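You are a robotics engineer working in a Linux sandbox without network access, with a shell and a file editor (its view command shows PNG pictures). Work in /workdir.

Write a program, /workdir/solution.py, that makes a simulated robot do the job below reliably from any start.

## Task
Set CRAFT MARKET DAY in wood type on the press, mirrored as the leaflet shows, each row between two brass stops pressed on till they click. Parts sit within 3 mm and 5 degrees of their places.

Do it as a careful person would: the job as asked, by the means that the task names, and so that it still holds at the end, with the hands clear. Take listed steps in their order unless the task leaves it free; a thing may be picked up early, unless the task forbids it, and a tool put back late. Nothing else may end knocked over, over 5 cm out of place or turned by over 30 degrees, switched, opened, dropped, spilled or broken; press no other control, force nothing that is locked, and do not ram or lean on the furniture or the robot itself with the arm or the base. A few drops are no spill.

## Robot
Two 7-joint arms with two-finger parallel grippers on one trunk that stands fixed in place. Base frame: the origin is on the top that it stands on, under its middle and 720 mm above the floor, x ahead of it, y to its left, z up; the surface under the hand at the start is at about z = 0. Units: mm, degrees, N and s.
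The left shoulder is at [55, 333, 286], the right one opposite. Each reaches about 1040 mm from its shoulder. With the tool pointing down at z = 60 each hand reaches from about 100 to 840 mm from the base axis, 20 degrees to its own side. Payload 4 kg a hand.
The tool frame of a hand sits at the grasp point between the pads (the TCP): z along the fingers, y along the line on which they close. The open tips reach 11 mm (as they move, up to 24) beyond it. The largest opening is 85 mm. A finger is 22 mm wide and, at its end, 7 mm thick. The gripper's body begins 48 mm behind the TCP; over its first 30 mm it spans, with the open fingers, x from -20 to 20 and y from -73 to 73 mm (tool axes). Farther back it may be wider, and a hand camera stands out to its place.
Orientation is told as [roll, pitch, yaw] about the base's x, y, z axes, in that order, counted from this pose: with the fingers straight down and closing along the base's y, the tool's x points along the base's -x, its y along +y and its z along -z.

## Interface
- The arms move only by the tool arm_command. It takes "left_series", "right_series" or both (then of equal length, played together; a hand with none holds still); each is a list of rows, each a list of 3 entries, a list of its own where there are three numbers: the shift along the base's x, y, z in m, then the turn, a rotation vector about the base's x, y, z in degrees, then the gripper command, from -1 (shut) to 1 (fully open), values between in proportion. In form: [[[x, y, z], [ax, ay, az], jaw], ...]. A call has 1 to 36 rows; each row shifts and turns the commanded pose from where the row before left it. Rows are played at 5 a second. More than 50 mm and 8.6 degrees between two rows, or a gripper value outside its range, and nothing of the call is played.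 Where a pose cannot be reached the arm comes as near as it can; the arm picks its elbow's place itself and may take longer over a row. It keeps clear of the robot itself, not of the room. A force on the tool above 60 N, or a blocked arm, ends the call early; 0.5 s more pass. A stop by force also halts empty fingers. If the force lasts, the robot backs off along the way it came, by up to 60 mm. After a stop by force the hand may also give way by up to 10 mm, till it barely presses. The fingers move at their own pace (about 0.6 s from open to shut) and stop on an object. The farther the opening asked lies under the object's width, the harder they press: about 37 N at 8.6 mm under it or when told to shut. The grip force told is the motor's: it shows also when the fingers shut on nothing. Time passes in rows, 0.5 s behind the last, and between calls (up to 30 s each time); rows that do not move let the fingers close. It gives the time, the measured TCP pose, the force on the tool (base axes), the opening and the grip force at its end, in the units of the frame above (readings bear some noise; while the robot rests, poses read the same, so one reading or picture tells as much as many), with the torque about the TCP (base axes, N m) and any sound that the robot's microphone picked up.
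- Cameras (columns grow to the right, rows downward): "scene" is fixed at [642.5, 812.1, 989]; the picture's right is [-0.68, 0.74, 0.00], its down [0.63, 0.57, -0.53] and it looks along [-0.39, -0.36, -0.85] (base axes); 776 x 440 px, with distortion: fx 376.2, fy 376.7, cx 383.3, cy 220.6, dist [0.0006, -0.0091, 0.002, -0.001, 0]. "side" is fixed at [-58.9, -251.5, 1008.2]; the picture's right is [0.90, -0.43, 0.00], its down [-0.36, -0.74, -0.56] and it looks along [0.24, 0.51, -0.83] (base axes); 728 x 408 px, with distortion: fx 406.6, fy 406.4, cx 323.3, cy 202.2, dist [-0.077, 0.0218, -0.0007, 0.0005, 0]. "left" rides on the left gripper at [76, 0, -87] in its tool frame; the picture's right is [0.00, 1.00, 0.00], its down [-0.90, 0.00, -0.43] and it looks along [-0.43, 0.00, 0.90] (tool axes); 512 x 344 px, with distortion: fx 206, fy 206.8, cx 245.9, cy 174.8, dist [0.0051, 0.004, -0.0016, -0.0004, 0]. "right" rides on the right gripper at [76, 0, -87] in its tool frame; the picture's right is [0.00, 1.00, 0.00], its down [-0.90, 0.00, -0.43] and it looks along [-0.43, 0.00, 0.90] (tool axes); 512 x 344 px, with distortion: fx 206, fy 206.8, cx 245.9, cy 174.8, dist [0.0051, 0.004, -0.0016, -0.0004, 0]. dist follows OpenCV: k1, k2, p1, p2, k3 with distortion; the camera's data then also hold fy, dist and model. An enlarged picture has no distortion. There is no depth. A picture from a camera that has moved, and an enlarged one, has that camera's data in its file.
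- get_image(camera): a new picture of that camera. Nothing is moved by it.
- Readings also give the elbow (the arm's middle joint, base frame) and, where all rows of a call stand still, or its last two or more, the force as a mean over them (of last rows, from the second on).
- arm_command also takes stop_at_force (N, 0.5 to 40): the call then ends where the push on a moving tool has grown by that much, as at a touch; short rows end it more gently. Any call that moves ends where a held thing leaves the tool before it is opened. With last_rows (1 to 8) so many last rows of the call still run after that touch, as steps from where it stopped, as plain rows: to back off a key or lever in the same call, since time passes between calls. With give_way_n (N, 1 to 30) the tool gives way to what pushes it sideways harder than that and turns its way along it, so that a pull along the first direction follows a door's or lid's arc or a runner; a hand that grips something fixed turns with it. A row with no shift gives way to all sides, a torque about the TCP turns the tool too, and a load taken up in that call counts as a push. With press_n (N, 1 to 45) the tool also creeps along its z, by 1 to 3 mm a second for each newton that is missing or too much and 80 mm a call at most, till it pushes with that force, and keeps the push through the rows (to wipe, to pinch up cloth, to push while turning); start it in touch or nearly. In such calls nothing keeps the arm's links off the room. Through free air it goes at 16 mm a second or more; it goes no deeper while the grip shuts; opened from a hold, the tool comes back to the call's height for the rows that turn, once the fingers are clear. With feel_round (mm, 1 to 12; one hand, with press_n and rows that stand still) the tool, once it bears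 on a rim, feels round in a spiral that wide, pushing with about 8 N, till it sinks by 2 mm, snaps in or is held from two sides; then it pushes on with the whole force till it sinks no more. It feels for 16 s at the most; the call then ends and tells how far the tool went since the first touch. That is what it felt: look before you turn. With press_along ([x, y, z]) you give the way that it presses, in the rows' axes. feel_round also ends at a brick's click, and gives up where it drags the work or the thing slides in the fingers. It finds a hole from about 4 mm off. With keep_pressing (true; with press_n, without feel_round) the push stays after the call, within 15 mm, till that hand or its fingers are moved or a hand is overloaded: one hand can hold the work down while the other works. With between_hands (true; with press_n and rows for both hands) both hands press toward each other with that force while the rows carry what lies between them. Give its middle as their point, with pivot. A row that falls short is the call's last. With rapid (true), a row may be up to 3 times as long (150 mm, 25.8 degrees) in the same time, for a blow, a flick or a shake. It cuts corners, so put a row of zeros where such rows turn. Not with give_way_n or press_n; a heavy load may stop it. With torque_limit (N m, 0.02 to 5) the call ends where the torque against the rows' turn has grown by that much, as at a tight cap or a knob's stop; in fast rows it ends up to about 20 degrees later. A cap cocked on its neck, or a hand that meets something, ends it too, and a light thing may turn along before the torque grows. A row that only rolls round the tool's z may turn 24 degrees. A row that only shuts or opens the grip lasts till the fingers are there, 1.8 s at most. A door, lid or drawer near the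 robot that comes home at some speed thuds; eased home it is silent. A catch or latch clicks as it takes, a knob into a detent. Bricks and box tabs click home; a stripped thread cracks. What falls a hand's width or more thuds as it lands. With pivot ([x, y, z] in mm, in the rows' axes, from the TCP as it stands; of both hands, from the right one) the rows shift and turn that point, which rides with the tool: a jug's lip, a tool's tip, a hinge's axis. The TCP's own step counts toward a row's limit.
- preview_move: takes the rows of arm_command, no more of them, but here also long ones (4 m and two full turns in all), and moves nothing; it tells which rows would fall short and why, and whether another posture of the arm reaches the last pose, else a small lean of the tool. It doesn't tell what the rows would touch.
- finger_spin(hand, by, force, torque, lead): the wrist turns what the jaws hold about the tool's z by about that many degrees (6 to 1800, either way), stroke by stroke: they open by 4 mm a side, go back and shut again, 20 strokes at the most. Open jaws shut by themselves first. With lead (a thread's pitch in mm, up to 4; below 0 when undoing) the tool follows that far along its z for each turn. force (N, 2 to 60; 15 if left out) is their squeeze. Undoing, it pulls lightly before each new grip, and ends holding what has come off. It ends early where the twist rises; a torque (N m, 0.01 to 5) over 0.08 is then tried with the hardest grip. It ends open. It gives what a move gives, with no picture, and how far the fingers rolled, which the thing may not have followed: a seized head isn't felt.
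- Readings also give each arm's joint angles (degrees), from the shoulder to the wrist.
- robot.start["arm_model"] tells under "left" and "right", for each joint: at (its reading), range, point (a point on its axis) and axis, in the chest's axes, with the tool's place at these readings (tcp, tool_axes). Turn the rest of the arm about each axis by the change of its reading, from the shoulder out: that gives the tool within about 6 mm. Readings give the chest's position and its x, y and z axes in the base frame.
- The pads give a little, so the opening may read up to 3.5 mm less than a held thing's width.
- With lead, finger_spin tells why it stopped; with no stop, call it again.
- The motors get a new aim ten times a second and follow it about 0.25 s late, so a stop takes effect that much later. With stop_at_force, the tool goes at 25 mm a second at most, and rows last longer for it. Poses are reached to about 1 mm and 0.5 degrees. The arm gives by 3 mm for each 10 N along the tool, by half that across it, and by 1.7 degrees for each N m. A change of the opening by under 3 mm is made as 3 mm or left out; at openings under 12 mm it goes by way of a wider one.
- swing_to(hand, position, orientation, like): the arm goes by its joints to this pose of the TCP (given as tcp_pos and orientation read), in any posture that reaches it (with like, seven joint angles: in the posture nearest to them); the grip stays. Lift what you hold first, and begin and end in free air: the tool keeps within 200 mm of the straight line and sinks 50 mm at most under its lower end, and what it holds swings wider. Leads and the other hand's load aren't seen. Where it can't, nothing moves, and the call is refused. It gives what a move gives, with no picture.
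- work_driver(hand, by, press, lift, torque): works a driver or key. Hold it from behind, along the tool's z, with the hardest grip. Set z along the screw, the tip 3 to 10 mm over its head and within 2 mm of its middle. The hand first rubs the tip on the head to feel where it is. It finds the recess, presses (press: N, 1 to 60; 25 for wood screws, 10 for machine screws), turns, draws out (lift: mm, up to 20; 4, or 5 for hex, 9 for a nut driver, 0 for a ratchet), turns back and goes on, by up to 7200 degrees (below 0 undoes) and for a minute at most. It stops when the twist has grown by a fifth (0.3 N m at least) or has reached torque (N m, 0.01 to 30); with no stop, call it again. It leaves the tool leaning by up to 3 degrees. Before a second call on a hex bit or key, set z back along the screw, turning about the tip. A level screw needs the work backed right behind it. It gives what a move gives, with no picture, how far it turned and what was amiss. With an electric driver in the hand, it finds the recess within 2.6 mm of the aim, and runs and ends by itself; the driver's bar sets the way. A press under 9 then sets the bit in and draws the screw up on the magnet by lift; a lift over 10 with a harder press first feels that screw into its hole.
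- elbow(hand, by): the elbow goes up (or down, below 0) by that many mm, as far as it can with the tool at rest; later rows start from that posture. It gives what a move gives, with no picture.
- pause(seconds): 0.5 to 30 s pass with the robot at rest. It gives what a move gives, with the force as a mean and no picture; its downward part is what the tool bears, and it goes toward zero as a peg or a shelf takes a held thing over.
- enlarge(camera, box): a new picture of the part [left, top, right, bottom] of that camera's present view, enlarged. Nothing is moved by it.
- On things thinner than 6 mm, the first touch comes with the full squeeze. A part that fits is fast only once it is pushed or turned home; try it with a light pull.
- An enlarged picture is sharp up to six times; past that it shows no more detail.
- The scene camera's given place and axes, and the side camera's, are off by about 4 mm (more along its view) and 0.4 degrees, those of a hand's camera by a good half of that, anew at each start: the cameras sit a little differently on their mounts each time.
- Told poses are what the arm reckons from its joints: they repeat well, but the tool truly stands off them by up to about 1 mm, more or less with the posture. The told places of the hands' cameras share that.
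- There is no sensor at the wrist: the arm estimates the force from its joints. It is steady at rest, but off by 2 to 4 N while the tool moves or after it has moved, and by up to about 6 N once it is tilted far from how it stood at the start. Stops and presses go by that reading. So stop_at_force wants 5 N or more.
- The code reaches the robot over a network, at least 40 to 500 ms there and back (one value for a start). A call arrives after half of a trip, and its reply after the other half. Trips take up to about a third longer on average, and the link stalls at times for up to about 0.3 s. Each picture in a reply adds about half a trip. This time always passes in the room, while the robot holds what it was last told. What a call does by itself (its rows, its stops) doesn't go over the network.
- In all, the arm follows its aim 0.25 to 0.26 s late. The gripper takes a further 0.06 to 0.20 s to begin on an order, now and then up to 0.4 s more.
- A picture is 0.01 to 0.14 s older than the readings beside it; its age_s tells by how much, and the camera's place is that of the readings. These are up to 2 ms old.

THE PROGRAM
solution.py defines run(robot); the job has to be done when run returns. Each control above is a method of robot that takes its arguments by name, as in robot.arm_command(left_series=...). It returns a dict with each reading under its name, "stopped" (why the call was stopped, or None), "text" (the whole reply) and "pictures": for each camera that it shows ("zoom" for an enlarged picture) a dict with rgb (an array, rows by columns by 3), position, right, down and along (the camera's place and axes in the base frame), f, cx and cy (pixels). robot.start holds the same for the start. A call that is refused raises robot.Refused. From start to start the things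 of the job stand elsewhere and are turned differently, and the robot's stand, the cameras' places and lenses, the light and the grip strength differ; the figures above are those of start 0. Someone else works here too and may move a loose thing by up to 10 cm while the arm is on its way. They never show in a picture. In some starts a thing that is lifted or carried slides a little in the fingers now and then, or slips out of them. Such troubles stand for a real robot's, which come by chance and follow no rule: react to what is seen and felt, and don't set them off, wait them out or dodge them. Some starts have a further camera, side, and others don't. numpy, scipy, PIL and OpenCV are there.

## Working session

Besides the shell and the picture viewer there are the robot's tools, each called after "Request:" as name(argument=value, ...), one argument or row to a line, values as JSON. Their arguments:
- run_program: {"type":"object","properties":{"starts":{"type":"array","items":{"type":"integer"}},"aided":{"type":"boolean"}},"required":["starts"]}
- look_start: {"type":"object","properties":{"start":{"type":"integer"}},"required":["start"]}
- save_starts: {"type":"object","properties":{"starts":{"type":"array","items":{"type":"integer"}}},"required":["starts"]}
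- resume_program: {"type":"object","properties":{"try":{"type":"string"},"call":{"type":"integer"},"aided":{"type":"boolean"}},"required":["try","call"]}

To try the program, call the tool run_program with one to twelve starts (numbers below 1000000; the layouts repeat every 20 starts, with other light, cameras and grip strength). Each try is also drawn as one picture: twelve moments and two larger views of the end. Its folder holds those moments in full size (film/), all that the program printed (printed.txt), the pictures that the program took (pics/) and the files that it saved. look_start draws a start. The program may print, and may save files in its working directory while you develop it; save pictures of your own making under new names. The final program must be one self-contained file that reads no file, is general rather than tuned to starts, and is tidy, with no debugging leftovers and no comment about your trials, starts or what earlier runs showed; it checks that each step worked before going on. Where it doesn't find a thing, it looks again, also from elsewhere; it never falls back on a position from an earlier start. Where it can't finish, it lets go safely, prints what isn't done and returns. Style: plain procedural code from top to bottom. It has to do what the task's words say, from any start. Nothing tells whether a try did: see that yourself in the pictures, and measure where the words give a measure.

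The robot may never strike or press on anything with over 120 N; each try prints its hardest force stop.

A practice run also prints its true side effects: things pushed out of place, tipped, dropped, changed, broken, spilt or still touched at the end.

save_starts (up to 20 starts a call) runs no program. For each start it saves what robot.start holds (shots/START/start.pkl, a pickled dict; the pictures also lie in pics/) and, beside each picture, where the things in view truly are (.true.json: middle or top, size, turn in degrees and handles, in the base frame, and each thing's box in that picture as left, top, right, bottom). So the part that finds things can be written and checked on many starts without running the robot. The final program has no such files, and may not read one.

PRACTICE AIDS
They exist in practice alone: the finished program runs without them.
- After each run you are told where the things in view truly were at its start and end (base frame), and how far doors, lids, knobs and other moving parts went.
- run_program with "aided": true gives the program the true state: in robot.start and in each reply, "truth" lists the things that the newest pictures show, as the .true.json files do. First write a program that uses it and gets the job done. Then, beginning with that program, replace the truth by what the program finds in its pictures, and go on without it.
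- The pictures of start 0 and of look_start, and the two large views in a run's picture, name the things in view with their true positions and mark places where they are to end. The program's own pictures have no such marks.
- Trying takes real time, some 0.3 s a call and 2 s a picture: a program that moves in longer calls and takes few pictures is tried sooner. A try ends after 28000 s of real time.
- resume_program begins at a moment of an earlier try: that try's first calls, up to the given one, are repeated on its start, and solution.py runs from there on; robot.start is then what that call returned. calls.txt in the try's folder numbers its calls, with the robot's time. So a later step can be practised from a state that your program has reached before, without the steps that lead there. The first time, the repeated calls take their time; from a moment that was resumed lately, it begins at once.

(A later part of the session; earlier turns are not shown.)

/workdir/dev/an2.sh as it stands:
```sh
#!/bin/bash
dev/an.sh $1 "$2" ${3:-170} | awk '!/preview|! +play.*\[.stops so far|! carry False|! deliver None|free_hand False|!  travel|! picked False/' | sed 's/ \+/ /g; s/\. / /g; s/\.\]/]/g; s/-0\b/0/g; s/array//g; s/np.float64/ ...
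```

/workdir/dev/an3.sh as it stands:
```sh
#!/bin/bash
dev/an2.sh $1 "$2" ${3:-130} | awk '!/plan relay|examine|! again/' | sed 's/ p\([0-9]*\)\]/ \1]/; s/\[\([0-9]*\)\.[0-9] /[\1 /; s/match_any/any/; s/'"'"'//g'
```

Request:
run_program(
  starts=[83,84,87,88,89,90,91,92,94,95,97,99],
)

```text
start 83: the program ran to its end; ended at 1171 s after 675 calls; force stops 0; side effects: none; picture: runs/035_start83/film.png
truly, at the start (base frame, mm): wooden letter c middle [187.0, 831.0, 12.0], turned 133.0 degrees; wooden letter r middle [415.0, -60.0, 12.0], turned -89.0 degrees; wooden letter a middle [363.0, 664.0, 12.0], turned -93.0 degrees; wooden letter f middle [341.0, -124.0, 12.0], turned -124.0 degrees; wooden letter t middle [220.0, 704.0, 12.0], turned -59.0 degrees; wooden letter m middle [95.0, 77.0, 12.0], turned -106.0 degrees; wooden letter a middle [390.0, 795.0, 12.0], turned -99.0 degrees; wooden letter r middle [274.0, -30.0, 12.0], turned -69.0 degrees; wooden letter k middle [299.0, 763.0, 12.0], turned -101.0 degrees; wooden letter e middle [420.0, 56.0, 12.0], turned -123.0 degrees; wooden letter t middle [256.0, 636.0, 12.0], turned -67.0 degrees; wooden letter d middle [197.0, 115.0, 12.0], turned -108.0 degrees; wooden letter a middle [199.0, 51.0, 12.0], turned -102.0 degrees; wooden letter y middle [126.0, 565.0, 12.0], turned -110.0 degrees; brass stop middle [132.0, 193.0, 7.0], turned -87.0 degrees; brass stop middle [289.0, 149.0, 7.0], turned -83.0 degrees
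truly, at the end (base frame, mm): wooden letter c middle [362.0, 285.0, 32.0], turned -90.0 degrees; wooden letter r middle [362.0, 318.0, 32.0], turned -90.0 degrees; wooden letter a middle [362.0, 355.0, 32.0], turned -90.0 degrees; wooden letter f middle [362.0, 387.0, 32.0], turned -90.0 degrees; wooden letter t middle [290.0, 441.0, 32.0], turned -90.0 degrees; wooden letter m middle [290.0, 266.0, 32.0], turned -90.0 degrees; wooden letter a middle [218.0, 347.0, 32.0], turned -90.0 degrees; wooden letter r middle [290.0, 346.0, 32.0], turned -90.0 degrees; wooden letter k middle [290.0, 381.0, 32.0], turned -90.0 degrees; wooden letter e middle [290.0, 413.0, 32.0], turned -90.0 degrees; wooden letter t middle [362.0, 414.0, 32.0], turned -90.0 degrees; wooden letter d middle [218.0, 309.0, 32.0], turned -90.0 degrees; wooden letter a middle [290.0, 308.0, 32.0], turned -90.0 degrees; wooden letter y middle [218.0, 387.0, 32.0], turned -90.0 degrees; brass stop middle [362.0, 260.0, 32.0], turned 17.0 degrees; brass stop middle [290.0, 233.0, 32.0], turned -114.0 degrees

start 84: the program ran to its end; ended at 1023 s after 644 calls; force stops 0; side effects: none; picture: runs/035_start84/film.png
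truly, at the start (base frame, mm): wooden letter c middle [61.0, 766.0, 12.0], turned -161.0 degrees; wooden letter r middle [366.0, -29.0, 12.0], turned -68.0 degrees; wooden letter a middle [371.0, 670.0, 12.0], turned -106.0 degrees; wooden letter f middle [229.0, -57.0, 12.0], turned -60.0 degrees; wooden letter t middle [250.0, 702.0, 12.0], turned 127.0 degrees; wooden letter m middle [122.0, -41.0, 12.0], turned -66.0 degrees; wooden letter a middle [256.0, 810.0, 12.0], turned 43.0 degrees; wooden letter r middle [242.0, 45.0, 12.0], turned -167.0 degrees; wooden letter k middle [346.0, 734.0, 12.0], turned -80.0 degrees; wooden letter e middle [426.0, 40.0, 12.0], turned 15.0 degrees; wooden letter t middle [211.0, 637.0, 12.0], turned -95.0 degrees; wooden letter d middle [405.0, 116.0, 12.0], turned -74.0 degrees; wooden letter a middle [120.0, 64.0, 12.0], turned 119.0 degrees; wooden letter y middle [101.0, 615.0, 12.0], turned -95.0 degrees; brass stop middle [179.0, 124.0, 7.0], turned -74.0 degrees; brass stop middle [276.0, 109.0, 7.0], turned -123.0 degrees
truly, at the end (base frame, mm): wooden letter c middle [362.0, 285.0, 32.0], turned -90.0 degrees; wooden letter r middle [362.0, 317.0, 32.0], turned -90.0 degrees; wooden letter a middle [218.0, 347.0, 32.0], turned -90.0 degrees; wooden letter f middle [362.0, 386.0, 32.0], turned -90.0 degrees; wooden letter t middle [362.0, 414.0, 32.0], turned -90.0 degrees; wooden letter m middle [290.0, 266.0, 32.0], turned -90.0 degrees; wooden letter a middle [362.0, 354.0, 32.0], turned -90.0 degrees; wooden letter r middle [290.0, 345.0, 32.0], turned -90.0 degrees; wooden letter k middle [290.0, 381.0, 32.0], turned -90.0 degrees; wooden letter e middle [290.0, 413.0, 32.0], turned -90.0 degrees;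 wooden letter t middle [290.0, 441.0, 32.0], turned -90.0 degrees; wooden letter d middle [218.0, 309.0, 32.0], turned -90.0 degrees; wooden letter a middle [290.0, 308.0, 32.0], turned -90.0 degrees; wooden letter y middle [218.0, 387.0, 32.0], turned -90.0 degrees; brass stop middle [290.0, 233.0, 32.0], turned -120.0 degrees; brass stop middle [362.0, 260.0, 32.0], turned 132.0 degrees

start 87: the program ran to its end; ended at 148 s after 112 calls; force stops 0; side effects: none; picture: runs/035_start87/film.png
truly, at the start (base frame, mm): wooden letter c middle [277.0, 792.0, 12.0], turned -35.0 degrees; wooden letter r middle [252.0, -179.0, 12.0], turned -93.0 degrees; wooden letter a middle [331.0, 519.0, 12.0], turned -69.0 degrees; wooden letter f middle [234.0, -44.0, 12.0], turned -65.0 degrees; wooden letter t middle [175.0, 673.0, 12.0], turned -116.0 degrees; wooden letter m middle [143.0, -72.0, 12.0], turned -73.0 degrees; wooden letter a middle [328.0, 668.0, 12.0], turned -93.0 degrees; wooden letter r middle [347.0, -115.0, 12.0], turned -102.0 degrees; wooden letter k middle [251.0, 685.0, 12.0], turned -100.0 degrees; wooden letter e middle [383.0, -12.0, 12.0], turned -58.0 degrees; wooden letter t middle [168.0, 585.0, 12.0], turned -73.0 degrees; wooden letter d middle [201.0, 40.0, 12.0], turned -88.0 degrees; wooden letter a middle [98.0, 58.0, 12.0], turned -92.0 degrees; wooden letter y middle [76.0, 601.0, 12.0], turned -97.0 degrees; brass stop middle [78.0, 110.0, 7.0], turned -81.0 degrees; brass stop middle [256.0, 68.0, 7.0], turned -88.0 degrees
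truly, at the end (base frame, mm): wooden letter c middle [277.0, 792.0, 12.0], turned -35.0 degrees; wooden letter r middle [252.0, -179.0, 12.0], turned -93.0 degrees; wooden letter a middle [331.0, 519.0, 12.0], turned -69.0 degrees; wooden letter f middle [234.0, -44.0, 12.0], turned -65.0 degrees; wooden letter t middle [175.0, 673.0, 12.0], turned -116.0 degrees; wooden letter m middle [143.0, -72.0, 12.0], turned -73.0 degrees; wooden letter a middle [328.0, 668.0, 12.0], turned -93.0 degrees; wooden letter r middle [347.0, -115.0, 12.0], turned -102.0 degrees; wooden letter k middle [251.0, 685.0, 12.0], turned -100.0 degrees; wooden letter e middle [383.0, -12.0, 12.0], turned -58.0 degrees; wooden letter t middle [168.0, 585.0, 12.0], turned -73.0 degrees; wooden letter d middle [201.0, 40.0, 12.0], turned -88.0 degrees; wooden letter a middle [98.0, 58.0, 12.0], turned -92.0 degrees; wooden letter y middle [76.0, 601.0, 12.0], turned -97.0 degrees; brass stop middle [78.0, 110.0, 7.0], turned -81.0 degrees; brass stop middle [256.0, 68.0, 7.0], turned -88.0 degrees
Gave up: the left hand finds no way to its waiting place
Not done: the whole job
The hands could not be taken away: the left hand finds no way to its waiting place

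start 88: the program ran to its end; ended at 1132 s after 818 calls; force stops 0; side effects: none; picture: runs/035_start88/film.png
truly, at the start (base frame, mm): wooden letter c middle [206.0, 774.0, 12.0], turned -117.0 degrees; wooden letter r middle [403.0, -110.0, 12.0], turned -82.0 degrees; wooden letter a middle [380.0, 693.0, 12.0], turned -108.0 degrees; wooden letter f middle [241.0, -137.0, 12.0], turned 21.0 degrees; wooden letter t middle [101.0, 688.0, 12.0], turned -115.0 degrees; wooden letter m middle [103.0, 111.0, 12.0], turned -96.0 degrees; wooden letter a middle [359.0, 827.0, 12.0], turned 69.0 degrees; wooden letter r middle [212.0, -28.0, 12.0], turned -114.0 degrees; wooden letter k middle [185.0, 653.0, 12.0], turned -69.0 degrees; wooden letter e middle [415.0, 6.0, 12.0], turned -126.0 degrees; wooden letter t middle [327.0, 625.0, 12.0], turned -99.0 degrees; wooden letter d middle [231.0, 56.0, 12.0], turned -90.0 degrees; wooden letter a middle [91.0, 188.0, 12.0], turned -102.0 degrees; wooden letter y middle [133.0, 583.0, 12.0], turned -75.0 degrees; brass stop middle [226.0, 121.0, 7.0], turned 157.0 degrees; brass stop middle [389.0, 105.0, 7.0], turned -64.0 degrees
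truly, at the end (base frame, mm): wooden letter c middle [362.0, 285.0, 32.0], turned -91.0 degrees; wooden letter r middle [362.0, 318.0, 32.0], turned -90.0 degrees; wooden letter a middle [218.0, 346.0, 32.0], turned -90.0 degrees; wooden letter f middle [362.0, 387.0, 32.0], turned -90.0 degrees; wooden letter t middle [290.0, 442.0, 32.0], turned -91.0 degrees; wooden letter m middle [290.0, 266.0, 32.0], turned -90.0 degrees; wooden letter a middle [362.0, 354.0, 32.0], turned -90.0 degrees; wooden letter r middle [290.0, 344.0, 32.0], turned -90.0 degrees; wooden letter k middle [290.0, 379.0, 32.0], turned -90.0 degrees; wooden letter e middle [290.0, 412.0, 32.0], turned -90.0 degrees; wooden letter t middle [362.0, 414.0, 32.0], turned -90.0 degrees; wooden letter d middle [218.0, 309.0, 32.0], turned -90.0 degrees; wooden letter a middle [290.0, 308.0, 32.0], turned -90.0 degrees; wooden letter y middle [218.0, 386.0, 32.0], turned -90.0 degrees; brass stop middle [362.0, 260.0, 32.0], turned 53.0 degrees; brass stop middle [290.0, 233.0, 32.0], turned -95.0 degrees

start 89: the program ran to its end; ended at 1052 s after 791 calls; force stops 0; side effects: none; picture: runs/035_start89/film.png
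truly, at the start (base frame, mm): wooden letter c middle [194.0, 817.0, 12.0], turned -109.0 degrees; wooden letter r middle [402.0, -48.0, 12.0], turned -119.0 degrees; wooden letter a middle [393.0, 697.0, 12.0], turned -120.0 degrees; wooden letter f middle [164.0, -99.0, 12.0], turned -87.0 degrees; wooden letter t middle [176.0, 747.0, 12.0], turned -105.0 degrees; wooden letter m middle [174.0, -19.0, 12.0], turned -115.0 degrees; wooden letter a middle [280.0, 793.0, 12.0], turned -127.0 degrees; wooden letter r middle [293.0, -11.0, 12.0], turned -100.0 degrees; wooden letter k middle [282.0, 699.0, 12.0], turned -92.0 degrees; wooden letter e middle [469.0, 58.0, 12.0], turned -81.0 degrees; wooden letter t middle [209.0, 680.0, 12.0], turned -104.0 degrees; wooden letter d middle [243.0, 50.0, 12.0], turned -99.0 degrees; wooden letter a middle [75.0, 88.0, 12.0], turned 83.0 degrees; wooden letter y middle [135.0, 659.0, 12.0], turned -78.0 degrees; brass stop middle [139.0, 154.0, 7.0], turned 56.0 degrees; brass stop middle [282.0, 128.0, 7.0], turned -80.0 degrees
truly, at the end (base frame, mm): wooden letter c middle [362.0, 285.0, 32.0], turned -90.0 degrees; wooden letter r middle [362.0, 318.0, 32.0], turned -90.0 degrees; wooden letter a middle [362.0, 354.0, 32.0], turned -89.0 degrees; wooden letter f middle [362.0, 387.0, 32.0], turned -90.0 degrees; wooden letter t middle [290.0, 441.0, 32.0], turned -90.0 degrees; wooden letter m middle [290.0, 266.0, 32.0], turned -90.0 degrees; wooden letter a middle [218.0, 346.0, 32.0], turned -90.0 degrees; wooden letter r middle [290.0, 345.0, 32.0], turned -90.0 degrees; wooden letter k middle [290.0, 381.0, 32.0], turned -90.0 degrees; wooden letter e middle [290.0, 413.0, 32.0], turned -90.0 degrees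; wooden letter t middle [362.0, 414.0, 32.0], turned -90.0 degrees; wooden letter d middle [218.0, 309.0, 32.0], turned -90.0 degrees; wooden letter a middle [290.0, 309.0, 32.0], turned -90.0 degrees; wooden letter y middle [218.0, 386.0, 32.0], turned -90.0 degrees; brass stop middle [362.0, 260.0, 32.0], turned -20.0 degrees; brass stop middle [290.0, 233.0, 32.0], turned -121.0 degrees

start 90: the program ran to its end; ended at 951 s after 662 calls; force stops 0; side effects: none; picture: runs/035_start90/film.png
truly, at the start (base frame, mm): wooden letter c middle [167.0, 772.0, 12.0], turned -84.0 degrees; wooden letter r middle [387.0, -86.0, 12.0], turned -102.0 degrees; wooden letter a middle [364.0, 723.0, 12.0], turned 53.0 degrees; wooden letter f middle [107.0, -114.0, 12.0], turned -114.0 degrees; wooden letter t middle [210.0, 671.0, 12.0], turned -62.0 degrees; wooden letter m middle [207.0, -15.0, 12.0], turned -115.0 degrees; wooden letter a middle [319.0, 796.0, 12.0], turned -106.0 degrees; wooden letter r middle [307.0, -38.0, 12.0], turned -93.0 degrees; wooden letter k middle [284.0, 692.0, 12.0], turned -90.0 degrees; wooden letter e middle [445.0, 43.0, 12.0], turned -120.0 degrees; wooden letter t middle [364.0, 655.0, 12.0], turned -106.0 degrees; wooden letter d middle [177.0, 61.0, 12.0], turned -96.0 degrees; wooden letter a middle [93.0, 107.0, 12.0], turned 61.0 degrees; wooden letter y middle [83.0, 630.0, 12.0], turned -115.0 degrees; brass stop middle [231.0, 123.0, 7.0], turned -115.0 degrees; brass stop middle [299.0, 142.0, 7.0], turned -85.0 degrees
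truly, at the end (base frame, mm): wooden letter c middle [362.0, 286.0, 32.0], turned -90.0 degrees; wooden letter r middle [362.0, 318.0, 32.0], turned -90.0 degrees; wooden letter a middle [362.0, 354.0, 32.0], turned -90.0 degrees; wooden letter f middle [362.0, 387.0, 32.0], turned -90.0 degrees; wooden letter t middle [362.0, 414.0, 32.0], turned -90.0 degrees; wooden letter m middle [290.0, 266.0, 32.0], turned -90.0 degrees; wooden letter a middle [218.0, 346.0, 32.0], turned -90.0 degrees; wooden letter r middle [290.0, 346.0, 32.0], turned -90.0 degrees; wooden letter k middle [290.0, 381.0, 32.0], turned -90.0 degrees; wooden letter e middle [290.0, 414.0, 32.0], turned -90.0 degrees; wooden letter t middle [290.0, 442.0, 32.0], turned -90.0 degrees; wooden letter d middle [218.0, 309.0, 32.0], turned -90.0 degrees; wooden letter a middle [290.0, 309.0, 32.0], turned -90.0 degrees; wooden letter y middle [218.0, 386.0, 32.0], turned -90.0 degrees; brass stop middle [290.0, 233.0, 32.0], turned -101.0 degrees; brass stop middle [362.0, 260.0, 32.0], turned -129.0 degrees

start 91: the program ran to its end; ended at 1726 s after 1206 calls; force stops 0; side effects: none; picture: runs/035_start91/film.png
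truly, at the start (base frame, mm): wooden letter c middle [155.0, 824.0, 12.0], turned 132.0 degrees; wooden letter r middle [340.0, -120.0, 12.0], turned -99.0 degrees; wooden letter a middle [413.0, 583.0, 12.0], turned -79.0 degrees; wooden letter f middle [144.0, -75.0, 12.0], turned -91.0 degrees; wooden letter t middle [238.0, 746.0, 12.0], turned -120.0 degrees; wooden letter m middle [139.0, -4.0, 12.0], turned -103.0 degrees; wooden letter a middle [330.0, 810.0, 12.0], turned -89.0 degrees; wooden letter r middle [315.0, -60.0, 12.0], turned -88.0 degrees; wooden letter k middle [398.0, 725.0, 12.0], turned -104.0 degrees; wooden letter e middle [447.0, 94.0, 12.0], turned -83.0 degrees; wooden letter t middle [317.0, 657.0, 12.0], turned -116.0 degrees; wooden letter d middle [218.0, 33.0, 12.0], turned -11.0 degrees; wooden letter a middle [271.0, 136.0, 12.0], turned -101.0 degrees; wooden letter y middle [90.0, 617.0, 12.0], turned -58.0 degrees; brass stop middle [159.0, 122.0, 7.0], turned -102.0 degrees; brass stop middle [385.0, 85.0, 7.0], turned 43.0 degrees
truly, at the end (base frame, mm): wooden letter c middle [362.0, 285.0, 32.0], turned -90.0 degrees; wooden letter r middle [290.0, 346.0, 32.0], turned -90.0 degrees; wooden letter a middle [362.0, 355.0, 32.0], turned -90.0 degrees; wooden letter f middle [362.0, 387.0, 32.0], turned -90.0 degrees; wooden letter t middle [290.0, 441.0, 32.0], turned -90.0 degrees; wooden letter m middle [290.0, 267.0, 32.0], turned -90.0 degrees; wooden letter a middle [218.0, 346.0, 32.0], turned -90.0 degrees; wooden letter r middle [362.0, 317.0, 32.0], turned -90.0 degrees; wooden letter k middle [290.0, 381.0, 32.0], turned -90.0 degrees; wooden letter e middle [290.0, 413.0, 32.0], turned -90.0 degrees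; wooden letter t middle [362.0, 415.0, 32.0], turned -91.0 degrees; wooden letter d middle [218.0, 309.0, 32.0], turned -90.0 degrees; wooden letter a middle [290.0, 310.0, 32.0], turned -90.0 degrees; wooden letter y middle [218.0, 386.0, 32.0], turned -90.0 degrees; brass stop middle [290.0, 233.0, 32.0], turned -117.0 degrees; brass stop middle [218.0, 281.0, 32.0], turned 103.0 degrees
Gave up: a part that is needed can't be found or reached
Not done: the left stop of DAY

start 92: the program ran to its end; ended at 1028 s after 699 calls; force stops 0; side effects: none; picture: runs/035_start92/film.png
truly, at the start (base frame, mm): wooden letter c middle [51.0, 714.0, 12.0], turned -93.0 degrees; wooden letter r middle [363.0, -145.0, 12.0], turned -77.0 degrees; wooden letter a middle [370.0, 573.0, 12.0], turned -8.0 degrees; wooden letter f middle [197.0, -190.0, 12.0], turned -77.0 degrees; wooden letter t middle [134.0, 635.0, 12.0], turned -90.0 degrees; wooden letter m middle [100.0, -59.0, 12.0], turned 64.0 degrees; wooden letter a middle [296.0, 729.0, 12.0], turned 79.0 degrees; wooden letter r middle [227.0, -87.0, 12.0], turned -74.0 degrees; wooden letter k middle [270.0, 645.0, 12.0], turned -101.0 degrees; wooden letter e middle [319.0, -38.0, 12.0], turned -76.0 degrees; wooden letter t middle [240.0, 586.0, 12.0], turned -87.0 degrees; wooden letter d middle [200.0, -17.0, 12.0], turned -87.0 degrees; wooden letter a middle [160.0, 62.0, 12.0], turned -87.0 degrees; wooden letter y middle [48.0, 573.0, 12.0], turned -116.0 degrees; brass stop middle [75.0, 93.0, 7.0], turned -128.0 degrees; brass stop middle [223.0, 76.0, 7.0], turned -54.0 degrees
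truly, at the end (base frame, mm): wooden letter c middle [312.0, 235.0, 32.0], turned -90.0 degrees; wooden letter r middle [312.0, 268.0, 32.0], turned -90.0 degrees; wooden letter a middle [240.0, 259.0, 32.0], turned -90.0 degrees; wooden letter f middle [312.0, 337.0, 32.0], turned -90.0 degrees; wooden letter t middle [240.0, 392.0, 32.0], turned -90.0 degrees; wooden letter m middle [240.0, 217.0, 32.0], turned -90.0 degrees; wooden letter a middle [168.0, 296.0, 32.0], turned -90.0 degrees; wooden letter r middle [240.0, 296.0, 32.0], turned -90.0 degrees; wooden letter k middle [240.0, 331.0, 32.0], turned -90.0 degrees; wooden letter e middle [240.0, 363.0, 32.0], turned -90.0 degrees; wooden letter t middle [312.0, 364.0, 32.0], turned -90.0 degrees; wooden letter d middle [168.0, 259.0, 32.0], turned -90.0 degrees; wooden letter a middle [312.0, 304.0, 32.0], turned -90.0 degrees; wooden letter y middle [168.0, 336.0, 32.0], turned -90.0 degrees; brass stop middle [168.0, 231.0, 32.0], turned -128.0 degrees; brass stop middle [240.0, 183.0, 32.0], turned -92.0 degrees

start 94: the program ran to its end; ended at 1310 s after 856 calls; force stops 0; side effects: none; picture: runs/035_start94/film.png
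truly, at the start (base frame, mm): wooden letter c middle [280.0, 709.0, 12.0], turned -63.0 degrees; wooden letter r middle [275.0, -137.0, 12.0], turned -64.0 degrees; wooden letter a middle [360.0, 711.0, 12.0], turned -65.0 degrees; wooden letter f middle [129.0, -70.0, 12.0], turned -87.0 degrees; wooden letter t middle [133.0, 707.0, 12.0], turned -177.0 degrees; wooden letter m middle [122.0, 37.0, 12.0], turned -96.0 degrees; wooden letter a middle [380.0, 781.0, 12.0], turned 85.0 degrees; wooden letter r middle [272.0, 3.0, 12.0], turned -104.0 degrees; wooden letter k middle [211.0, 638.0, 12.0], turned -100.0 degrees; wooden letter e middle [426.0, 3.0, 12.0], turned -90.0 degrees; wooden letter t middle [282.0, 631.0, 12.0], turned -96.0 degrees; wooden letter d middle [248.0, 63.0, 12.0], turned -91.0 degrees; wooden letter a middle [94.0, 151.0, 12.0], turned -99.0 degrees; wooden letter y middle [76.0, 606.0, 12.0], turned -84.0 degrees; brass stop middle [203.0, 118.0, 7.0], turned -58.0 degrees; brass stop middle [295.0, 122.0, 7.0], turned -101.0 degrees
truly, at the end (base frame, mm): wooden letter c middle [362.0, 285.0, 32.0], turned -90.0 degrees; wooden letter r middle [290.0, 345.0, 32.0], turned -90.0 degrees; wooden letter a middle [362.0, 354.0, 32.0], turned -90.0 degrees; wooden letter f middle [362.0, 387.0, 32.0], turned -90.0 degrees; wooden letter t middle [362.0, 415.0, 32.0], turned -90.0 degrees; wooden letter m middle [290.0, 266.0, 32.0], turned -90.0 degrees; wooden letter a middle [290.0, 308.0, 32.0], turned -90.0 degrees; wooden letter r middle [362.0, 318.0, 32.0], turned -90.0 degrees; wooden letter k middle [290.0, 381.0, 32.0], turned -90.0 degrees; wooden letter e middle [290.0, 413.0, 32.0], turned -90.0 degrees; wooden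 letter t middle [290.0, 441.0, 32.0], turned -90.0 degrees; wooden letter d middle [218.0, 309.0, 32.0], turned -90.0 degrees; wooden letter a middle [218.0, 346.0, 32.0], turned -90.0 degrees; wooden letter y middle [218.0, 386.0, 32.0], turned -90.0 degrees; brass stop middle [290.0, 233.0, 32.0], turned -12.0 degrees; brass stop middle [362.0, 260.0, 32.0], turned -161.0 degrees

start 95: the program ran to its end; ended at 982 s after 691 calls; force stops 0; side effects: none; picture: runs/035_start95/film.png
truly, at the start (base frame, mm): wooden letter c middle [60.0, 689.0, 12.0], turned 97.0 degrees; wooden letter r middle [312.0, -182.0, 12.0], turned -52.0 degrees; wooden letter a middle [357.0, 601.0, 12.0], turned -49.0 degrees; wooden letter f middle [88.0, -175.0, 12.0], turned -97.0 degrees; wooden letter t middle [23.0, 590.0, 12.0], turned 164.0 degrees; wooden letter m middle [116.0, -81.0, 12.0], turned -86.0 degrees; wooden letter a middle [366.0, 690.0, 12.0], turned -64.0 degrees; wooden letter r middle [253.0, -110.0, 12.0], turned -107.0 degrees; wooden letter k middle [242.0, 669.0, 12.0], turned -79.0 degrees; wooden letter e middle [339.0, -31.0, 12.0], turned -62.0 degrees; wooden letter t middle [239.0, 580.0, 12.0], turned -98.0 degrees; wooden letter d middle [253.0, 9.0, 12.0], turned -174.0 degrees; wooden letter a middle [128.0, -4.0, 12.0], turned -66.0 degrees; wooden letter y middle [152.0, 592.0, 12.0], turned -84.0 degrees; brass stop middle [79.0, 117.0, 7.0], turned -58.0 degrees; brass stop middle [239.0, 70.0, 7.0], turned -88.0 degrees
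truly, at the end (base frame, mm): wooden letter c middle [312.0, 235.0, 32.0], turned -90.0 degrees; wooden letter r middle [312.0, 267.0, 32.0], turned -90.0 degrees; wooden letter a middle [312.0, 303.0, 32.0], turned -90.0 degrees; wooden letter f middle [312.0, 336.0, 32.0], turned -90.0 degrees; wooden letter t middle [240.0, 391.0, 32.0], turned -90.0 degrees; wooden letter m middle [240.0, 216.0, 32.0], turned -90.0 degrees; wooden letter a middle [240.0, 259.0, 32.0], turned -90.0 degrees; wooden letter r middle [240.0, 295.0, 32.0], turned -90.0 degrees; wooden letter k middle [240.0, 330.0, 32.0], turned -90.0 degrees; wooden letter e middle [240.0, 363.0, 32.0], turned -90.0 degrees; wooden letter t middle [312.0, 363.0, 32.0], turned -90.0 degrees; wooden letter d middle [168.0, 259.0, 32.0], turned -90.0 degrees; wooden letter a middle [168.0, 296.0, 32.0], turned -90.0 degrees; wooden letter y middle [168.0, 336.0, 32.0], turned -90.0 degrees; brass stop middle [168.0, 231.0, 32.0], turned -58.0 degrees; brass stop middle [240.0, 183.0, 32.0], turned -119.0 degrees

start 97: the program ran to its end; ended at 1212 s after 763 calls; force stops 0; side effects: none; picture: runs/035_start97/film.png
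truly, at the start (base frame, mm): wooden letter c middle [64.0, 747.0, 12.0], turned -76.0 degrees; wooden letter r middle [261.0, -133.0, 12.0], turned 59.0 degrees; wooden letter a middle [344.0, 633.0, 12.0], turned -106.0 degrees; wooden letter f middle [150.0, -145.0, 12.0], turned -89.0 degrees; wooden letter t middle [60.0, 552.0, 12.0], turned -85.0 degrees; wooden letter m middle [79.0, -93.0, 12.0], turned -86.0 degrees; wooden letter a middle [296.0, 738.0, 12.0], turned -94.0 degrees; wooden letter r middle [178.0, -75.0, 12.0], turned -101.0 degrees; wooden letter k middle [158.0, 575.0, 12.0], turned 144.0 degrees; wooden letter e middle [436.0, 78.0, 12.0], turned -102.0 degrees; wooden letter t middle [249.0, 609.0, 12.0], turned -82.0 degrees; wooden letter d middle [206.0, 9.0, 12.0], turned -55.0 degrees; wooden letter a middle [124.0, 21.0, 12.0], turned -75.0 degrees; wooden letter y middle [79.0, 611.0, 12.0], turned -71.0 degrees; brass stop middle [135.0, 76.0, 7.0], turned 81.0 degrees; brass stop middle [340.0, 83.0, 7.0], turned -92.0 degrees
truly, at the end (base frame, mm): wooden letter c middle [312.0, 235.0, 32.0], turned -90.0 degrees; wooden letter r middle [312.0, 268.0, 32.0], turned -90.0 degrees; wooden letter a middle [168.0, 296.0, 32.0], turned -90.0 degrees; wooden letter f middle [312.0, 337.0, 32.0], turned -90.0 degrees; wooden letter t middle [240.0, 392.0, 32.0], turned -90.0 degrees; wooden letter m middle [240.0, 216.0, 32.0], turned -90.0 degrees; wooden letter a middle [312.0, 305.0, 32.0], turned -90.0 degrees; wooden letter r middle [240.0, 295.0, 32.0], turned -90.0 degrees; wooden letter k middle [240.0, 330.0, 32.0], turned -90.0 degrees; wooden letter e middle [240.0, 362.0, 32.0], turned -90.0 degrees; wooden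 letter t middle [312.0, 365.0, 32.0], turned -90.0 degrees; wooden letter d middle [168.0, 259.0, 32.0], turned -90.0 degrees; wooden letter a middle [240.0, 259.0, 32.0], turned -90.0 degrees; wooden letter y middle [168.0, 336.0, 32.0], turned -90.0 degrees; brass stop middle [168.0, 231.0, 32.0], turned 5.0 degrees; brass stop middle [312.0, 210.0, 32.0], turned 177.0 degrees

start 99: the program ran to its end; ended at 1036 s after 748 calls; force stops 0; side effects: none; picture: runs/035_start99/film.png
truly, at the start (base frame, mm): wooden letter c middle [128.0, 743.0, 12.0], turned -180.0 degrees; wooden letter r middle [320.0, -93.0, 12.0], turned -98.0 degrees; wooden letter a middle [376.0, 668.0, 12.0], turned -14.0 degrees; wooden letter f middle [329.0, -37.0, 12.0], turned -104.0 degrees; wooden letter t middle [287.0, 730.0, 12.0], turned -74.0 degrees; wooden letter m middle [88.0, -23.0, 12.0], turned 163.0 degrees; wooden letter a middle [313.0, 817.0, 12.0], turned -159.0 degrees; wooden letter r middle [211.0, -30.0, 12.0], turned -45.0 degrees; wooden letter k middle [181.0, 644.0, 12.0], turned -104.0 degrees; wooden letter e middle [450.0, 3.0, 12.0], turned -103.0 degrees; wooden letter t middle [261.0, 650.0, 12.0], turned -75.0 degrees; wooden letter d middle [188.0, 95.0, 12.0], turned -102.0 degrees; wooden letter a middle [101.0, 180.0, 12.0], turned -83.0 degrees; wooden letter y middle [82.0, 528.0, 12.0], turned -102.0 degrees; brass stop middle [131.0, 261.0, 7.0], turned -40.0 degrees; brass stop middle [405.0, 111.0, 7.0], turned -82.0 degrees
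truly, at the end (base frame, mm): wooden letter c middle [362.0, 285.0, 32.0], turned -90.0 degrees; wooden letter r middle [290.0, 345.0, 32.0], turned -90.0 degrees; wooden letter a middle [362.0, 355.0, 32.0], turned -90.0 degrees; wooden letter f middle [362.0, 388.0, 32.0], turned -90.0 degrees; wooden letter t middle [290.0, 441.0, 32.0], turned -90.0 degrees; wooden letter m middle [290.0, 266.0, 32.0], turned -90.0 degrees; wooden letter a middle [218.0, 347.0, 32.0], turned -90.0 degrees; wooden letter r middle [362.0, 317.0, 32.0], turned -90.0 degrees; wooden letter k middle [290.0, 381.0, 32.0], turned -90.0 degrees; wooden letter e middle [290.0, 413.0, 32.0], turned -90.0 degrees; wooden letter t middle [362.0, 415.0, 32.0], turned -90.0 degrees; wooden letter d middle [218.0, 310.0, 32.0], turned -90.0 degrees; wooden letter a middle [290.0, 309.0, 32.0], turned -90.0 degrees; wooden letter y middle [218.0, 387.0, 32.0], turned -90.0 degrees; brass stop middle [218.0, 281.0, 32.0], turned 9.0 degrees; brass stop middle [362.0, 260.0, 32.0], turned -171.0 degrees
```

```bash
cd /workdir; tail -32 runs/035_start87/log.txt | cut -c1-260
```

```text
[ 127.0  115 p14] !   preview left [[-14, 174, 168, 199, 25, 0], [139, 114, 120, 209, 0, 0], [287, 290, 120, 203, 0, 0], [286, 519, 160, 231, 0, 0], [240, 544, 200, 230, 0, 0]] left hand would fall short: row 1 (row 1: the arm would meet the robot's body; shor
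[ 127.0  116 p14] !   preview left [[-14, 174, 168, 199, 25, 0], [175, 131, 120, 219, 0, 0], [290, 330, 120, 213, 0, 0], [250, 556, 160, 241, 0, 0], [240, 544, 200, 230, 0, 0]] left hand would fall short: row 1 (row 1: the arm would meet the robot's body; shor
[ 127.0  116 p14] !  travel left [-243.   -2.  200.  -40.    0.    0.] False [175.  90. 137. 132. -34. 106. -43.] 
[ 127.0  116 p14] !   preview left [[-14, 174, 168, 199, 25, 0], [-14, 174, 300, 199, 25, 0]] left hand would fall short: row 1 (row 1: the arm would meet the robot's body; short by 127.0 mm and 0.0 degrees; another posture of the arm reaches the last pose)
[ 127.0  116 p14] !   preview left [[-14, 174, 168, 199, 25, 0], [-28, 209, 209, 214, 21, 0], [-14, 174, 300, 199, 25, 0]] left hand would fall short: row 1, 2 (row 1: the arm would meet the robot's body; short by 54.0 mm and 14.0 degrees; another posture of t
[ 127.0  117 p14] !   preview left [[-14, 174, 168, 199, 25, 0], [-49, 142, 206, 204, 12, 0], [-14, 174, 300, 199, 25, 0]] left hand would fall short: row 2 (row 2: the arm would meet the robot's body; short by 69.0 mm and 9.0 degrees; another posture of the a
[ 127.0  117 p14] !   preview left [[-14, 174, 168, 199, 25, 0], [-32, 172, 196, 203, 29, 0], [-57, 208, 279, 193, 27, 0], [-14, 174, 300, 199, 25, 0]] left hand would fall short: row 1, 2, 3 (row 1: the arm would meet the robot's body; short by 31.0 mm and 5.
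[ 127.0  119 p14] !   preview left [[-14, 174, 168, 199, 25, 0], [-14, 174, 300, 199, 25, 0]] left hand would fall short: row 1 (row 1: the arm would meet the robot's body; short by 127.0 mm and 0.0 degrees; another posture of the arm reaches the last pose)
[ 127.0  120 p14] !   preview left [[-14, 174, 168, 199, 25, 0], [-14, 174, 300, 199, 25, 0]] left hand would fall short: row 1 (row 1: the arm would meet the robot's body; short by 127.0 mm and 0.0 degrees; another posture of the arm reaches the last pose)
[ 127.0  120 p14] !   preview left [[-14, 174, 168, 199, 25, 0], [-14, 174, 300, 199, 25, 0]] left hand would fall short: row 1 (row 1: the arm would meet the robot's body; short by 127.0 mm and 0.0 degrees; another posture of the arm reaches the last pose)
[ 127.0  120 p14] !  travel left [ 127. -254.  300.  -71.   25.    0.] False [175.  90. 137. 132. -34. 106. -43.] 
[ 127.0  120 p14] !   preview left [[-14, 174, 168, 199, 25, 0], [-14, 174, 380, 199, 25, 0]] left hand would fall short: row 1 (row 1: the arm would meet the robot's body; short by 208.0 mm and 0.0 degrees; another posture of the arm reaches the last pose)
[ 127.0  121 p14] !   preview left [[-14, 174, 168, 199, 25, 0], [-40, 183, 330, 197, 24, 0], [-14, 174, 380, 199, 25, 0]] left hand would fall short: row 1, 2 (row 1: the arm would meet the robot's body; short by 162.0 mm and 3.0 degrees; another posture of t
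[ 127.0  121 p14] !   preview left [[-14, 174, 168, 199, 25, 0], [9, 166, 263, 195, 24, 0], [-27, 170, 280, 201, 26, 0], [-14, 174, 380, 199, 25, 0]] left hand would fall short: row 1, 2, 3 (row 1: the arm would meet the robot's body; short by 92.0 mm and 4.0 
[ 127.0  122 p14] !   preview left [[-14, 174, 168, 199, 25, 0], [-71, 201, 321, 208, 18, 0], [-14, 174, 380, 199, 25, 0]] left hand would fall short: row 1, 2 (row 1: the arm would meet the robot's body; short by 163.0 mm and 12.0 degrees; another posture of 
[ 127.0  123 p14] !   preview left [[-14, 174, 168, 199, 25, 0], [-14, 174, 380, 199, 25, 0]] left hand would fall short: row 1 (row 1: the arm would meet the robot's body; short by 208.0 mm and 0.0 degrees; another posture of the arm reaches the last pose)
[ 127.0  124 p14] !   preview left [[-14, 174, 168, 199, 25, 0], [-14, 174, 380, 199, 25, 0]] left hand would fall short: row 1 (row 1: the arm would meet the robot's body; short by 208.0 mm and 0.0 degrees; another posture of the arm reaches the last pose)
[ 127.0  124 p14] !   preview left [[-14, 174, 168, 199, 25, 0], [-14, 174, 380, 199, 25, 0]] left hand would fall short: row 1 (row 1: the arm would meet the robot's body; short by 208.0 mm and 0.0 degrees; another posture of the arm reaches the last pose)
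[ 127.0  124 p14] !  travel left [ 127. -254.  380.  -71.   25.    0.] False [175.  90. 137. 132. -34. 106. -43.] 
[ 127.0  124 p14] !   preview left [[-14, 174, 168, 199, 25, 0], [-14, 174, 230, 199, 25, 0]] left hand would fall short: row 1 (row 1: the arm would meet the robot's body; short by 58.0 mm and 0.0 degrees; another posture of the arm reaches the last pose)
[ 127.0  124 p14] !   preview left [[-14, 174, 168, 199, 25, 0], [-42, 152, 215, 211, 37, 0], [-14, 174, 230, 199, 25, 0]] left hand would fall short: row 2 (row 2: the arm would meet the robot's body; short by 15.0 mm and 7.0 degrees; another posture of the a
[ 127.0  125 p14] !   preview left [[-14, 174, 168, 199, 25, 0], [-12, 162, 251, 201, 27, 0], [-14, 174, 230, 199, 25, 0]] left hand would fall short: row 1, 2 (row 1: the arm would meet the robot's body; short by 78.0 mm and 2.0 degrees; another posture of th
[ 127.0  125 p14] !   preview left [[-14, 174, 168, 199, 25, 0], [-82, 198, 211, 196, 18, 0], [-122, 204, 228, 206, 18, 0], [-14, 174, 230, 199, 25, 0]] left hand would fall short: row 1, 2, 3 (row 1: the arm would meet the robot's body; short by 83.0 mm and 8
[ 127.0  127 p14] !   preview left [[-14, 174, 168, 199, 25, 0], [-14, 174, 230, 199, 25, 0]] left hand would fall short: row 1 (row 1: the arm would meet the robot's body; short by 58.0 mm and 0.0 degrees; another posture of the arm reaches the last pose)
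[ 127.0  127 p14] !   preview left [[-14, 174, 168, 199, 25, 0], [-14, 174, 230, 199, 25, 0]] left hand would fall short: row 1 (row 1: the arm would meet the robot's body; short by 58.0 mm and 0.0 degrees; another posture of the arm reaches the last pose)
[ 127.0  127 p14] !   preview left [[-14, 174, 168, 199, 25, 0], [-14, 174, 230, 199, 25, 0]] left hand would fall short: row 1 (row 1: the arm would meet the robot's body; short by 58.0 mm and 0.0 degrees; another posture of the arm reaches the last pose)
[ 127.0  127 p14] !  travel left [ 127. -254.  230.  -71.   25.    0.] False [175.  90. 137. 132. -34. 106. -43.] 
[ 127.0  129 p14] !   preview left [[-14, 174, 168, 199, 25, 0], [100, 103, 120, 199, 0, 0], [276, 251, 120, 193, 0, 0], [250, 556, 160, 219, 0, 0], [240, 544, 200, 230, 0, 0]] left hand would fall short: row 2 (row 2: the arm would meet the robot's body; shor
[ 127.0  129 p14] !   preview left [[-14, 174, 168, 199, 25, 0], [139, 114, 120, 209, 0, 0], [287, 290, 120, 203, 0, 0], [286, 519, 160, 231, 0, 0], [240, 544, 200, 230, 0, 0]] left hand would fall short: row 1 (row 1: the arm would meet the robot's body; shor
[ 127.0  130 p14] !   preview left [[-14, 174, 168, 199, 25, 0], [175, 131, 120, 219, 0, 0], [290, 330, 120, 213, 0, 0], [250, 556, 160, 241, 0, 0], [240, 544, 200, 230, 0, 0]] left hand would fall short: row 1 (row 1: the arm would meet the robot's body; shor
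[ 127.0  130 p14] !  travel left [-243.   -2.  200.  -40.    0.    0.] False [175.  90. 137. 132. -34. 106. -43.] 
[ 127.0  130 p14] END
```

```bash
cd /workdir && dev/an3.sh 035 91 140 | head -50; grep -A40 "STEP the left stop of DAY" runs/035_start91/log.txt | grep -v "elbow" | head -36 | cut -c1-170
```

```text
== runs/035_start91
 # M of MARKET
 # A of DAY
 # left stop of DAY
[839 103] ! doubt stop
[857 105] ! doubt stop
[907 111] ! seat_stop False
[987 124] !any [stop] [-78 158 22] [121, 122, 123] None
[1010 127] !any [stop] [-184 156 22] [124, 125, 126] None
[1029 131] !any [stop] [80 154 22] [128, 129, 130] None
[1046 134] !any [stop] [-118 320 22] [131, 132, 133] None
[1076 138] !any [stop] [-124 154 22] [135, 136, 137] None
[1205 156] !any [stop] [-78 158 22] [153, 154, 155] None
[1256 160] !any [stop] [10 194 22] [157, 158, 159] None
[1280 165] !any [stop] [-118 320 22] [162, 163, 164] None
[1324 171] !any [stop] [354 -246 22] [168, 169, 170] None
[1344 175] !any [stop] [-130 160 22] [172, 173, 174] None
[1378 180] !any [stop] [132 160 22] [177, 178, 179] None
[1384 183] !any [stop] [-78 158 22] [180, 181, 182] None
[1406 187] !any [stop] [-130 160 22] [184, 185, 186] None
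[1471 193] !any [stop] [132 160 22] [190, 191, 192] None
[1493 196] !any [stop] [546 198 22] [193, 194, 195] None
[1512 200] !any [stop] [-118 320 22] [197, 198, 199] None
[1537 203] !any [stop] [534 210 22] [200, 201, 202] None
[1586 207] !any [stop] [532 300 22] [204, 205, 206] None
[1631 212] !any [stop] [532 300 22] [209, 210, 211] None
[1670 217] !any [stop] [354 -246 22] [214, 215, 216] None
[1700 221] !any [stop] [-56 152 22] [218, 219, 220] None
[1716 224] !any [stop] [-130 160 22] [221, 222, 223] None
[1718 225] !plan None stop
[1725 225] END
[ 802.0  756 p99] STEP the left stop of DAY
[ 805.0  758 p99]    travel left [-217. -195.  191. -150.   20.    0.] True [-87.  13.   7. 119. -11.  66. 161.] 
[ 805.0  759 p100]  scan [-161. -163.   20.] True ['stop'] 0 [[-162.0, -164.0], [-48.0, -38.0], [-66.0, 38.0], [508.0, 178.0], [354.0, -246.0], [552.0, 172.0], [540.0, 34
[ 805.0  759 p100] ! examine [-162. -164.]
[ 815.8  770 p100]    travel left [-162. -107.  104.   90.   20.    0.] True [ -18.   22.   26.  133.    6.   41. -141.] 
[ 815.8  770 p101]  scan [-162. -164.   22.] True ['stop'] 0 [[-160.0, -160.0], [-48.0, -38.0], [-66.0, 38.0], [508.0, 178.0], [354.0, -246.0], [552.0, 172.0], [540.0, 34
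[ 826.9  778 p101]    travel left [-160. -250.   64.  -90.   50.    0.] True [-152.   47.   -8.  132.  -28.   49.  172.] 
[ 826.9  779 p102]  scan [-160. -160.   22.] True [] 1 [[-48.0, -38.0], [-66.0, 38.0], [508.0, 178.0], [354.0, -246.0], [552.0, 172.0], [540.0, 342.0]]
[ 826.9  779 p102]  plan stop left 4.17 20 [12.  0. 32.  0. 40.  0.] [-169. -171.   32. -135.   40.    0.] [-81. -72.  56. 180.  40.   0.]
[ 831.4  781 p102]    travel left [-169. -171.   92. -135.   40.    0.] True [-121.   38.  -22.  126.  -11.   52.  153.] 
[ 831.4  782 p103]   again stop [-1.27 -0.46  0.04 -0.01  0.01  0.01]
[ 834.7  784 p103]     play left {'stop_at_force': 8} [-0.74  0.58  1.05] [-0.2, -1.2, 0.7] 28.1 []
[ 839.0  787 p103] ! doubt stop
[ 849.9  794 p103]    travel left [-40. -92. 136.  30.  50.   0.] True [  44.   33.   19.  135.   20.   58. -162.] 
[ 849.9  794 p104]  scan [-162. -163.   20.] True [] 1 [[-48.0, -38.0], [-66.0, 38.0], [508.0, 178.0], [354.0, -246.0], [552.0, 172.0], [540.0, 342.0]]
[ 849.9  795 p104] ! picked False 28.1 [ 0.  0.  0.  0. -0.  0.]
[ 849.9  795 p104] STEP the left stop of DAY
[ 849.9  796 p104]  plan stop left 4.33 20 [12.  0. 32.  0. 40.  0.] [-148. -210.   32.  105.   40.    0.] [-81. -72.  56. 180.  40.   0.]
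[ 857.4  800 p104]    travel left [-148. -210.   92.  105.   40.    0.] True [ -32.   34.   18.  134.   16.   48. -158.] 
[ 857.4  801 p105] ! again stop None
[ 857.4  801 p105] ! doubt stop
[ 867.4  807 p105]    travel left [-207. -239.  191. -165.   20.    0.] True [-151.   45.  -88.  117.   31.   80.  122.] 
[ 867.4  808 p106]  scan [-145. -222.   20.] True ['stop'] 0 [[-148.0, -222.0], [-66.0, 38.0], [508.0, 178.0], [354.0, -246.0], [552.0, 172.0], [540.0, 342.0]]
[ 867.4  808 p106] ! examine [-148. -222.]
[ 876.5  813 p106]    travel left [-163. -167.  104.  105.   20.    0.] True [ -29.   21.   29.  137.    6.   39. -142.] 
[ 876.5  814 p107]  scan [-148. -222.   22.] True ['stop'] 0 [[-66.0, 38.0], [508.0, 178.0], [354.0, -246.0], [552.0, 172.0], [540.0, 342.0]]
[ 885.3  819 p107]    travel left [-145. -315.  178.  -90.   30.    0.] True [-177.   18.  -38.  128.  -10.   61.  145.] 
[ 885.3  820 p108]  scan [-145. -222.   20.] True [] 1 [[-66.0, 38.0], [508.0, 178.0], [354.0, -246.0], [552.0, 172.0], [540.0, 342.0]]
[ 885.3  820 p108] ! picked False 28.1 [ 0.  0.  0.  0. -0.  0.]
[ 885.3  820 p108] STEP the left stop of DAY
[ 885.3  822 p108]  plan stop left 4.37 20 [12.  0. 32.  0. 40.  0.] [-151. -233.   32. -120.   40.   -0.] [-81. -72.  56. 180.  40.   0.]
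[ 891.0  825 p108]    travel left [-151. -233.   92. -120.   40.   -0.] True [-134.   36.  -15.  129.  -14.   52.  161.] 
[ 891.0  826 p109]   again stop [-2.13  0.26  0.03 -0.01 -0.    0.  ]
[ 894.3  827 p109]     play left {'stop_at_force': 8} [-2.05  1.    0.32] [-0.4, -2.1, 1.9] 28.1 []
[ 896.9  830 p109]   picked True 19.8 [ 0.7  -0.14  0.7  -0.19  0.16 -0.16]
[ 901.0  833 p109]    travel left [-81. -72.  92. 180.  40.   0.] True [-72.  36. -13. 127. -15.  54. 162.] 0
```

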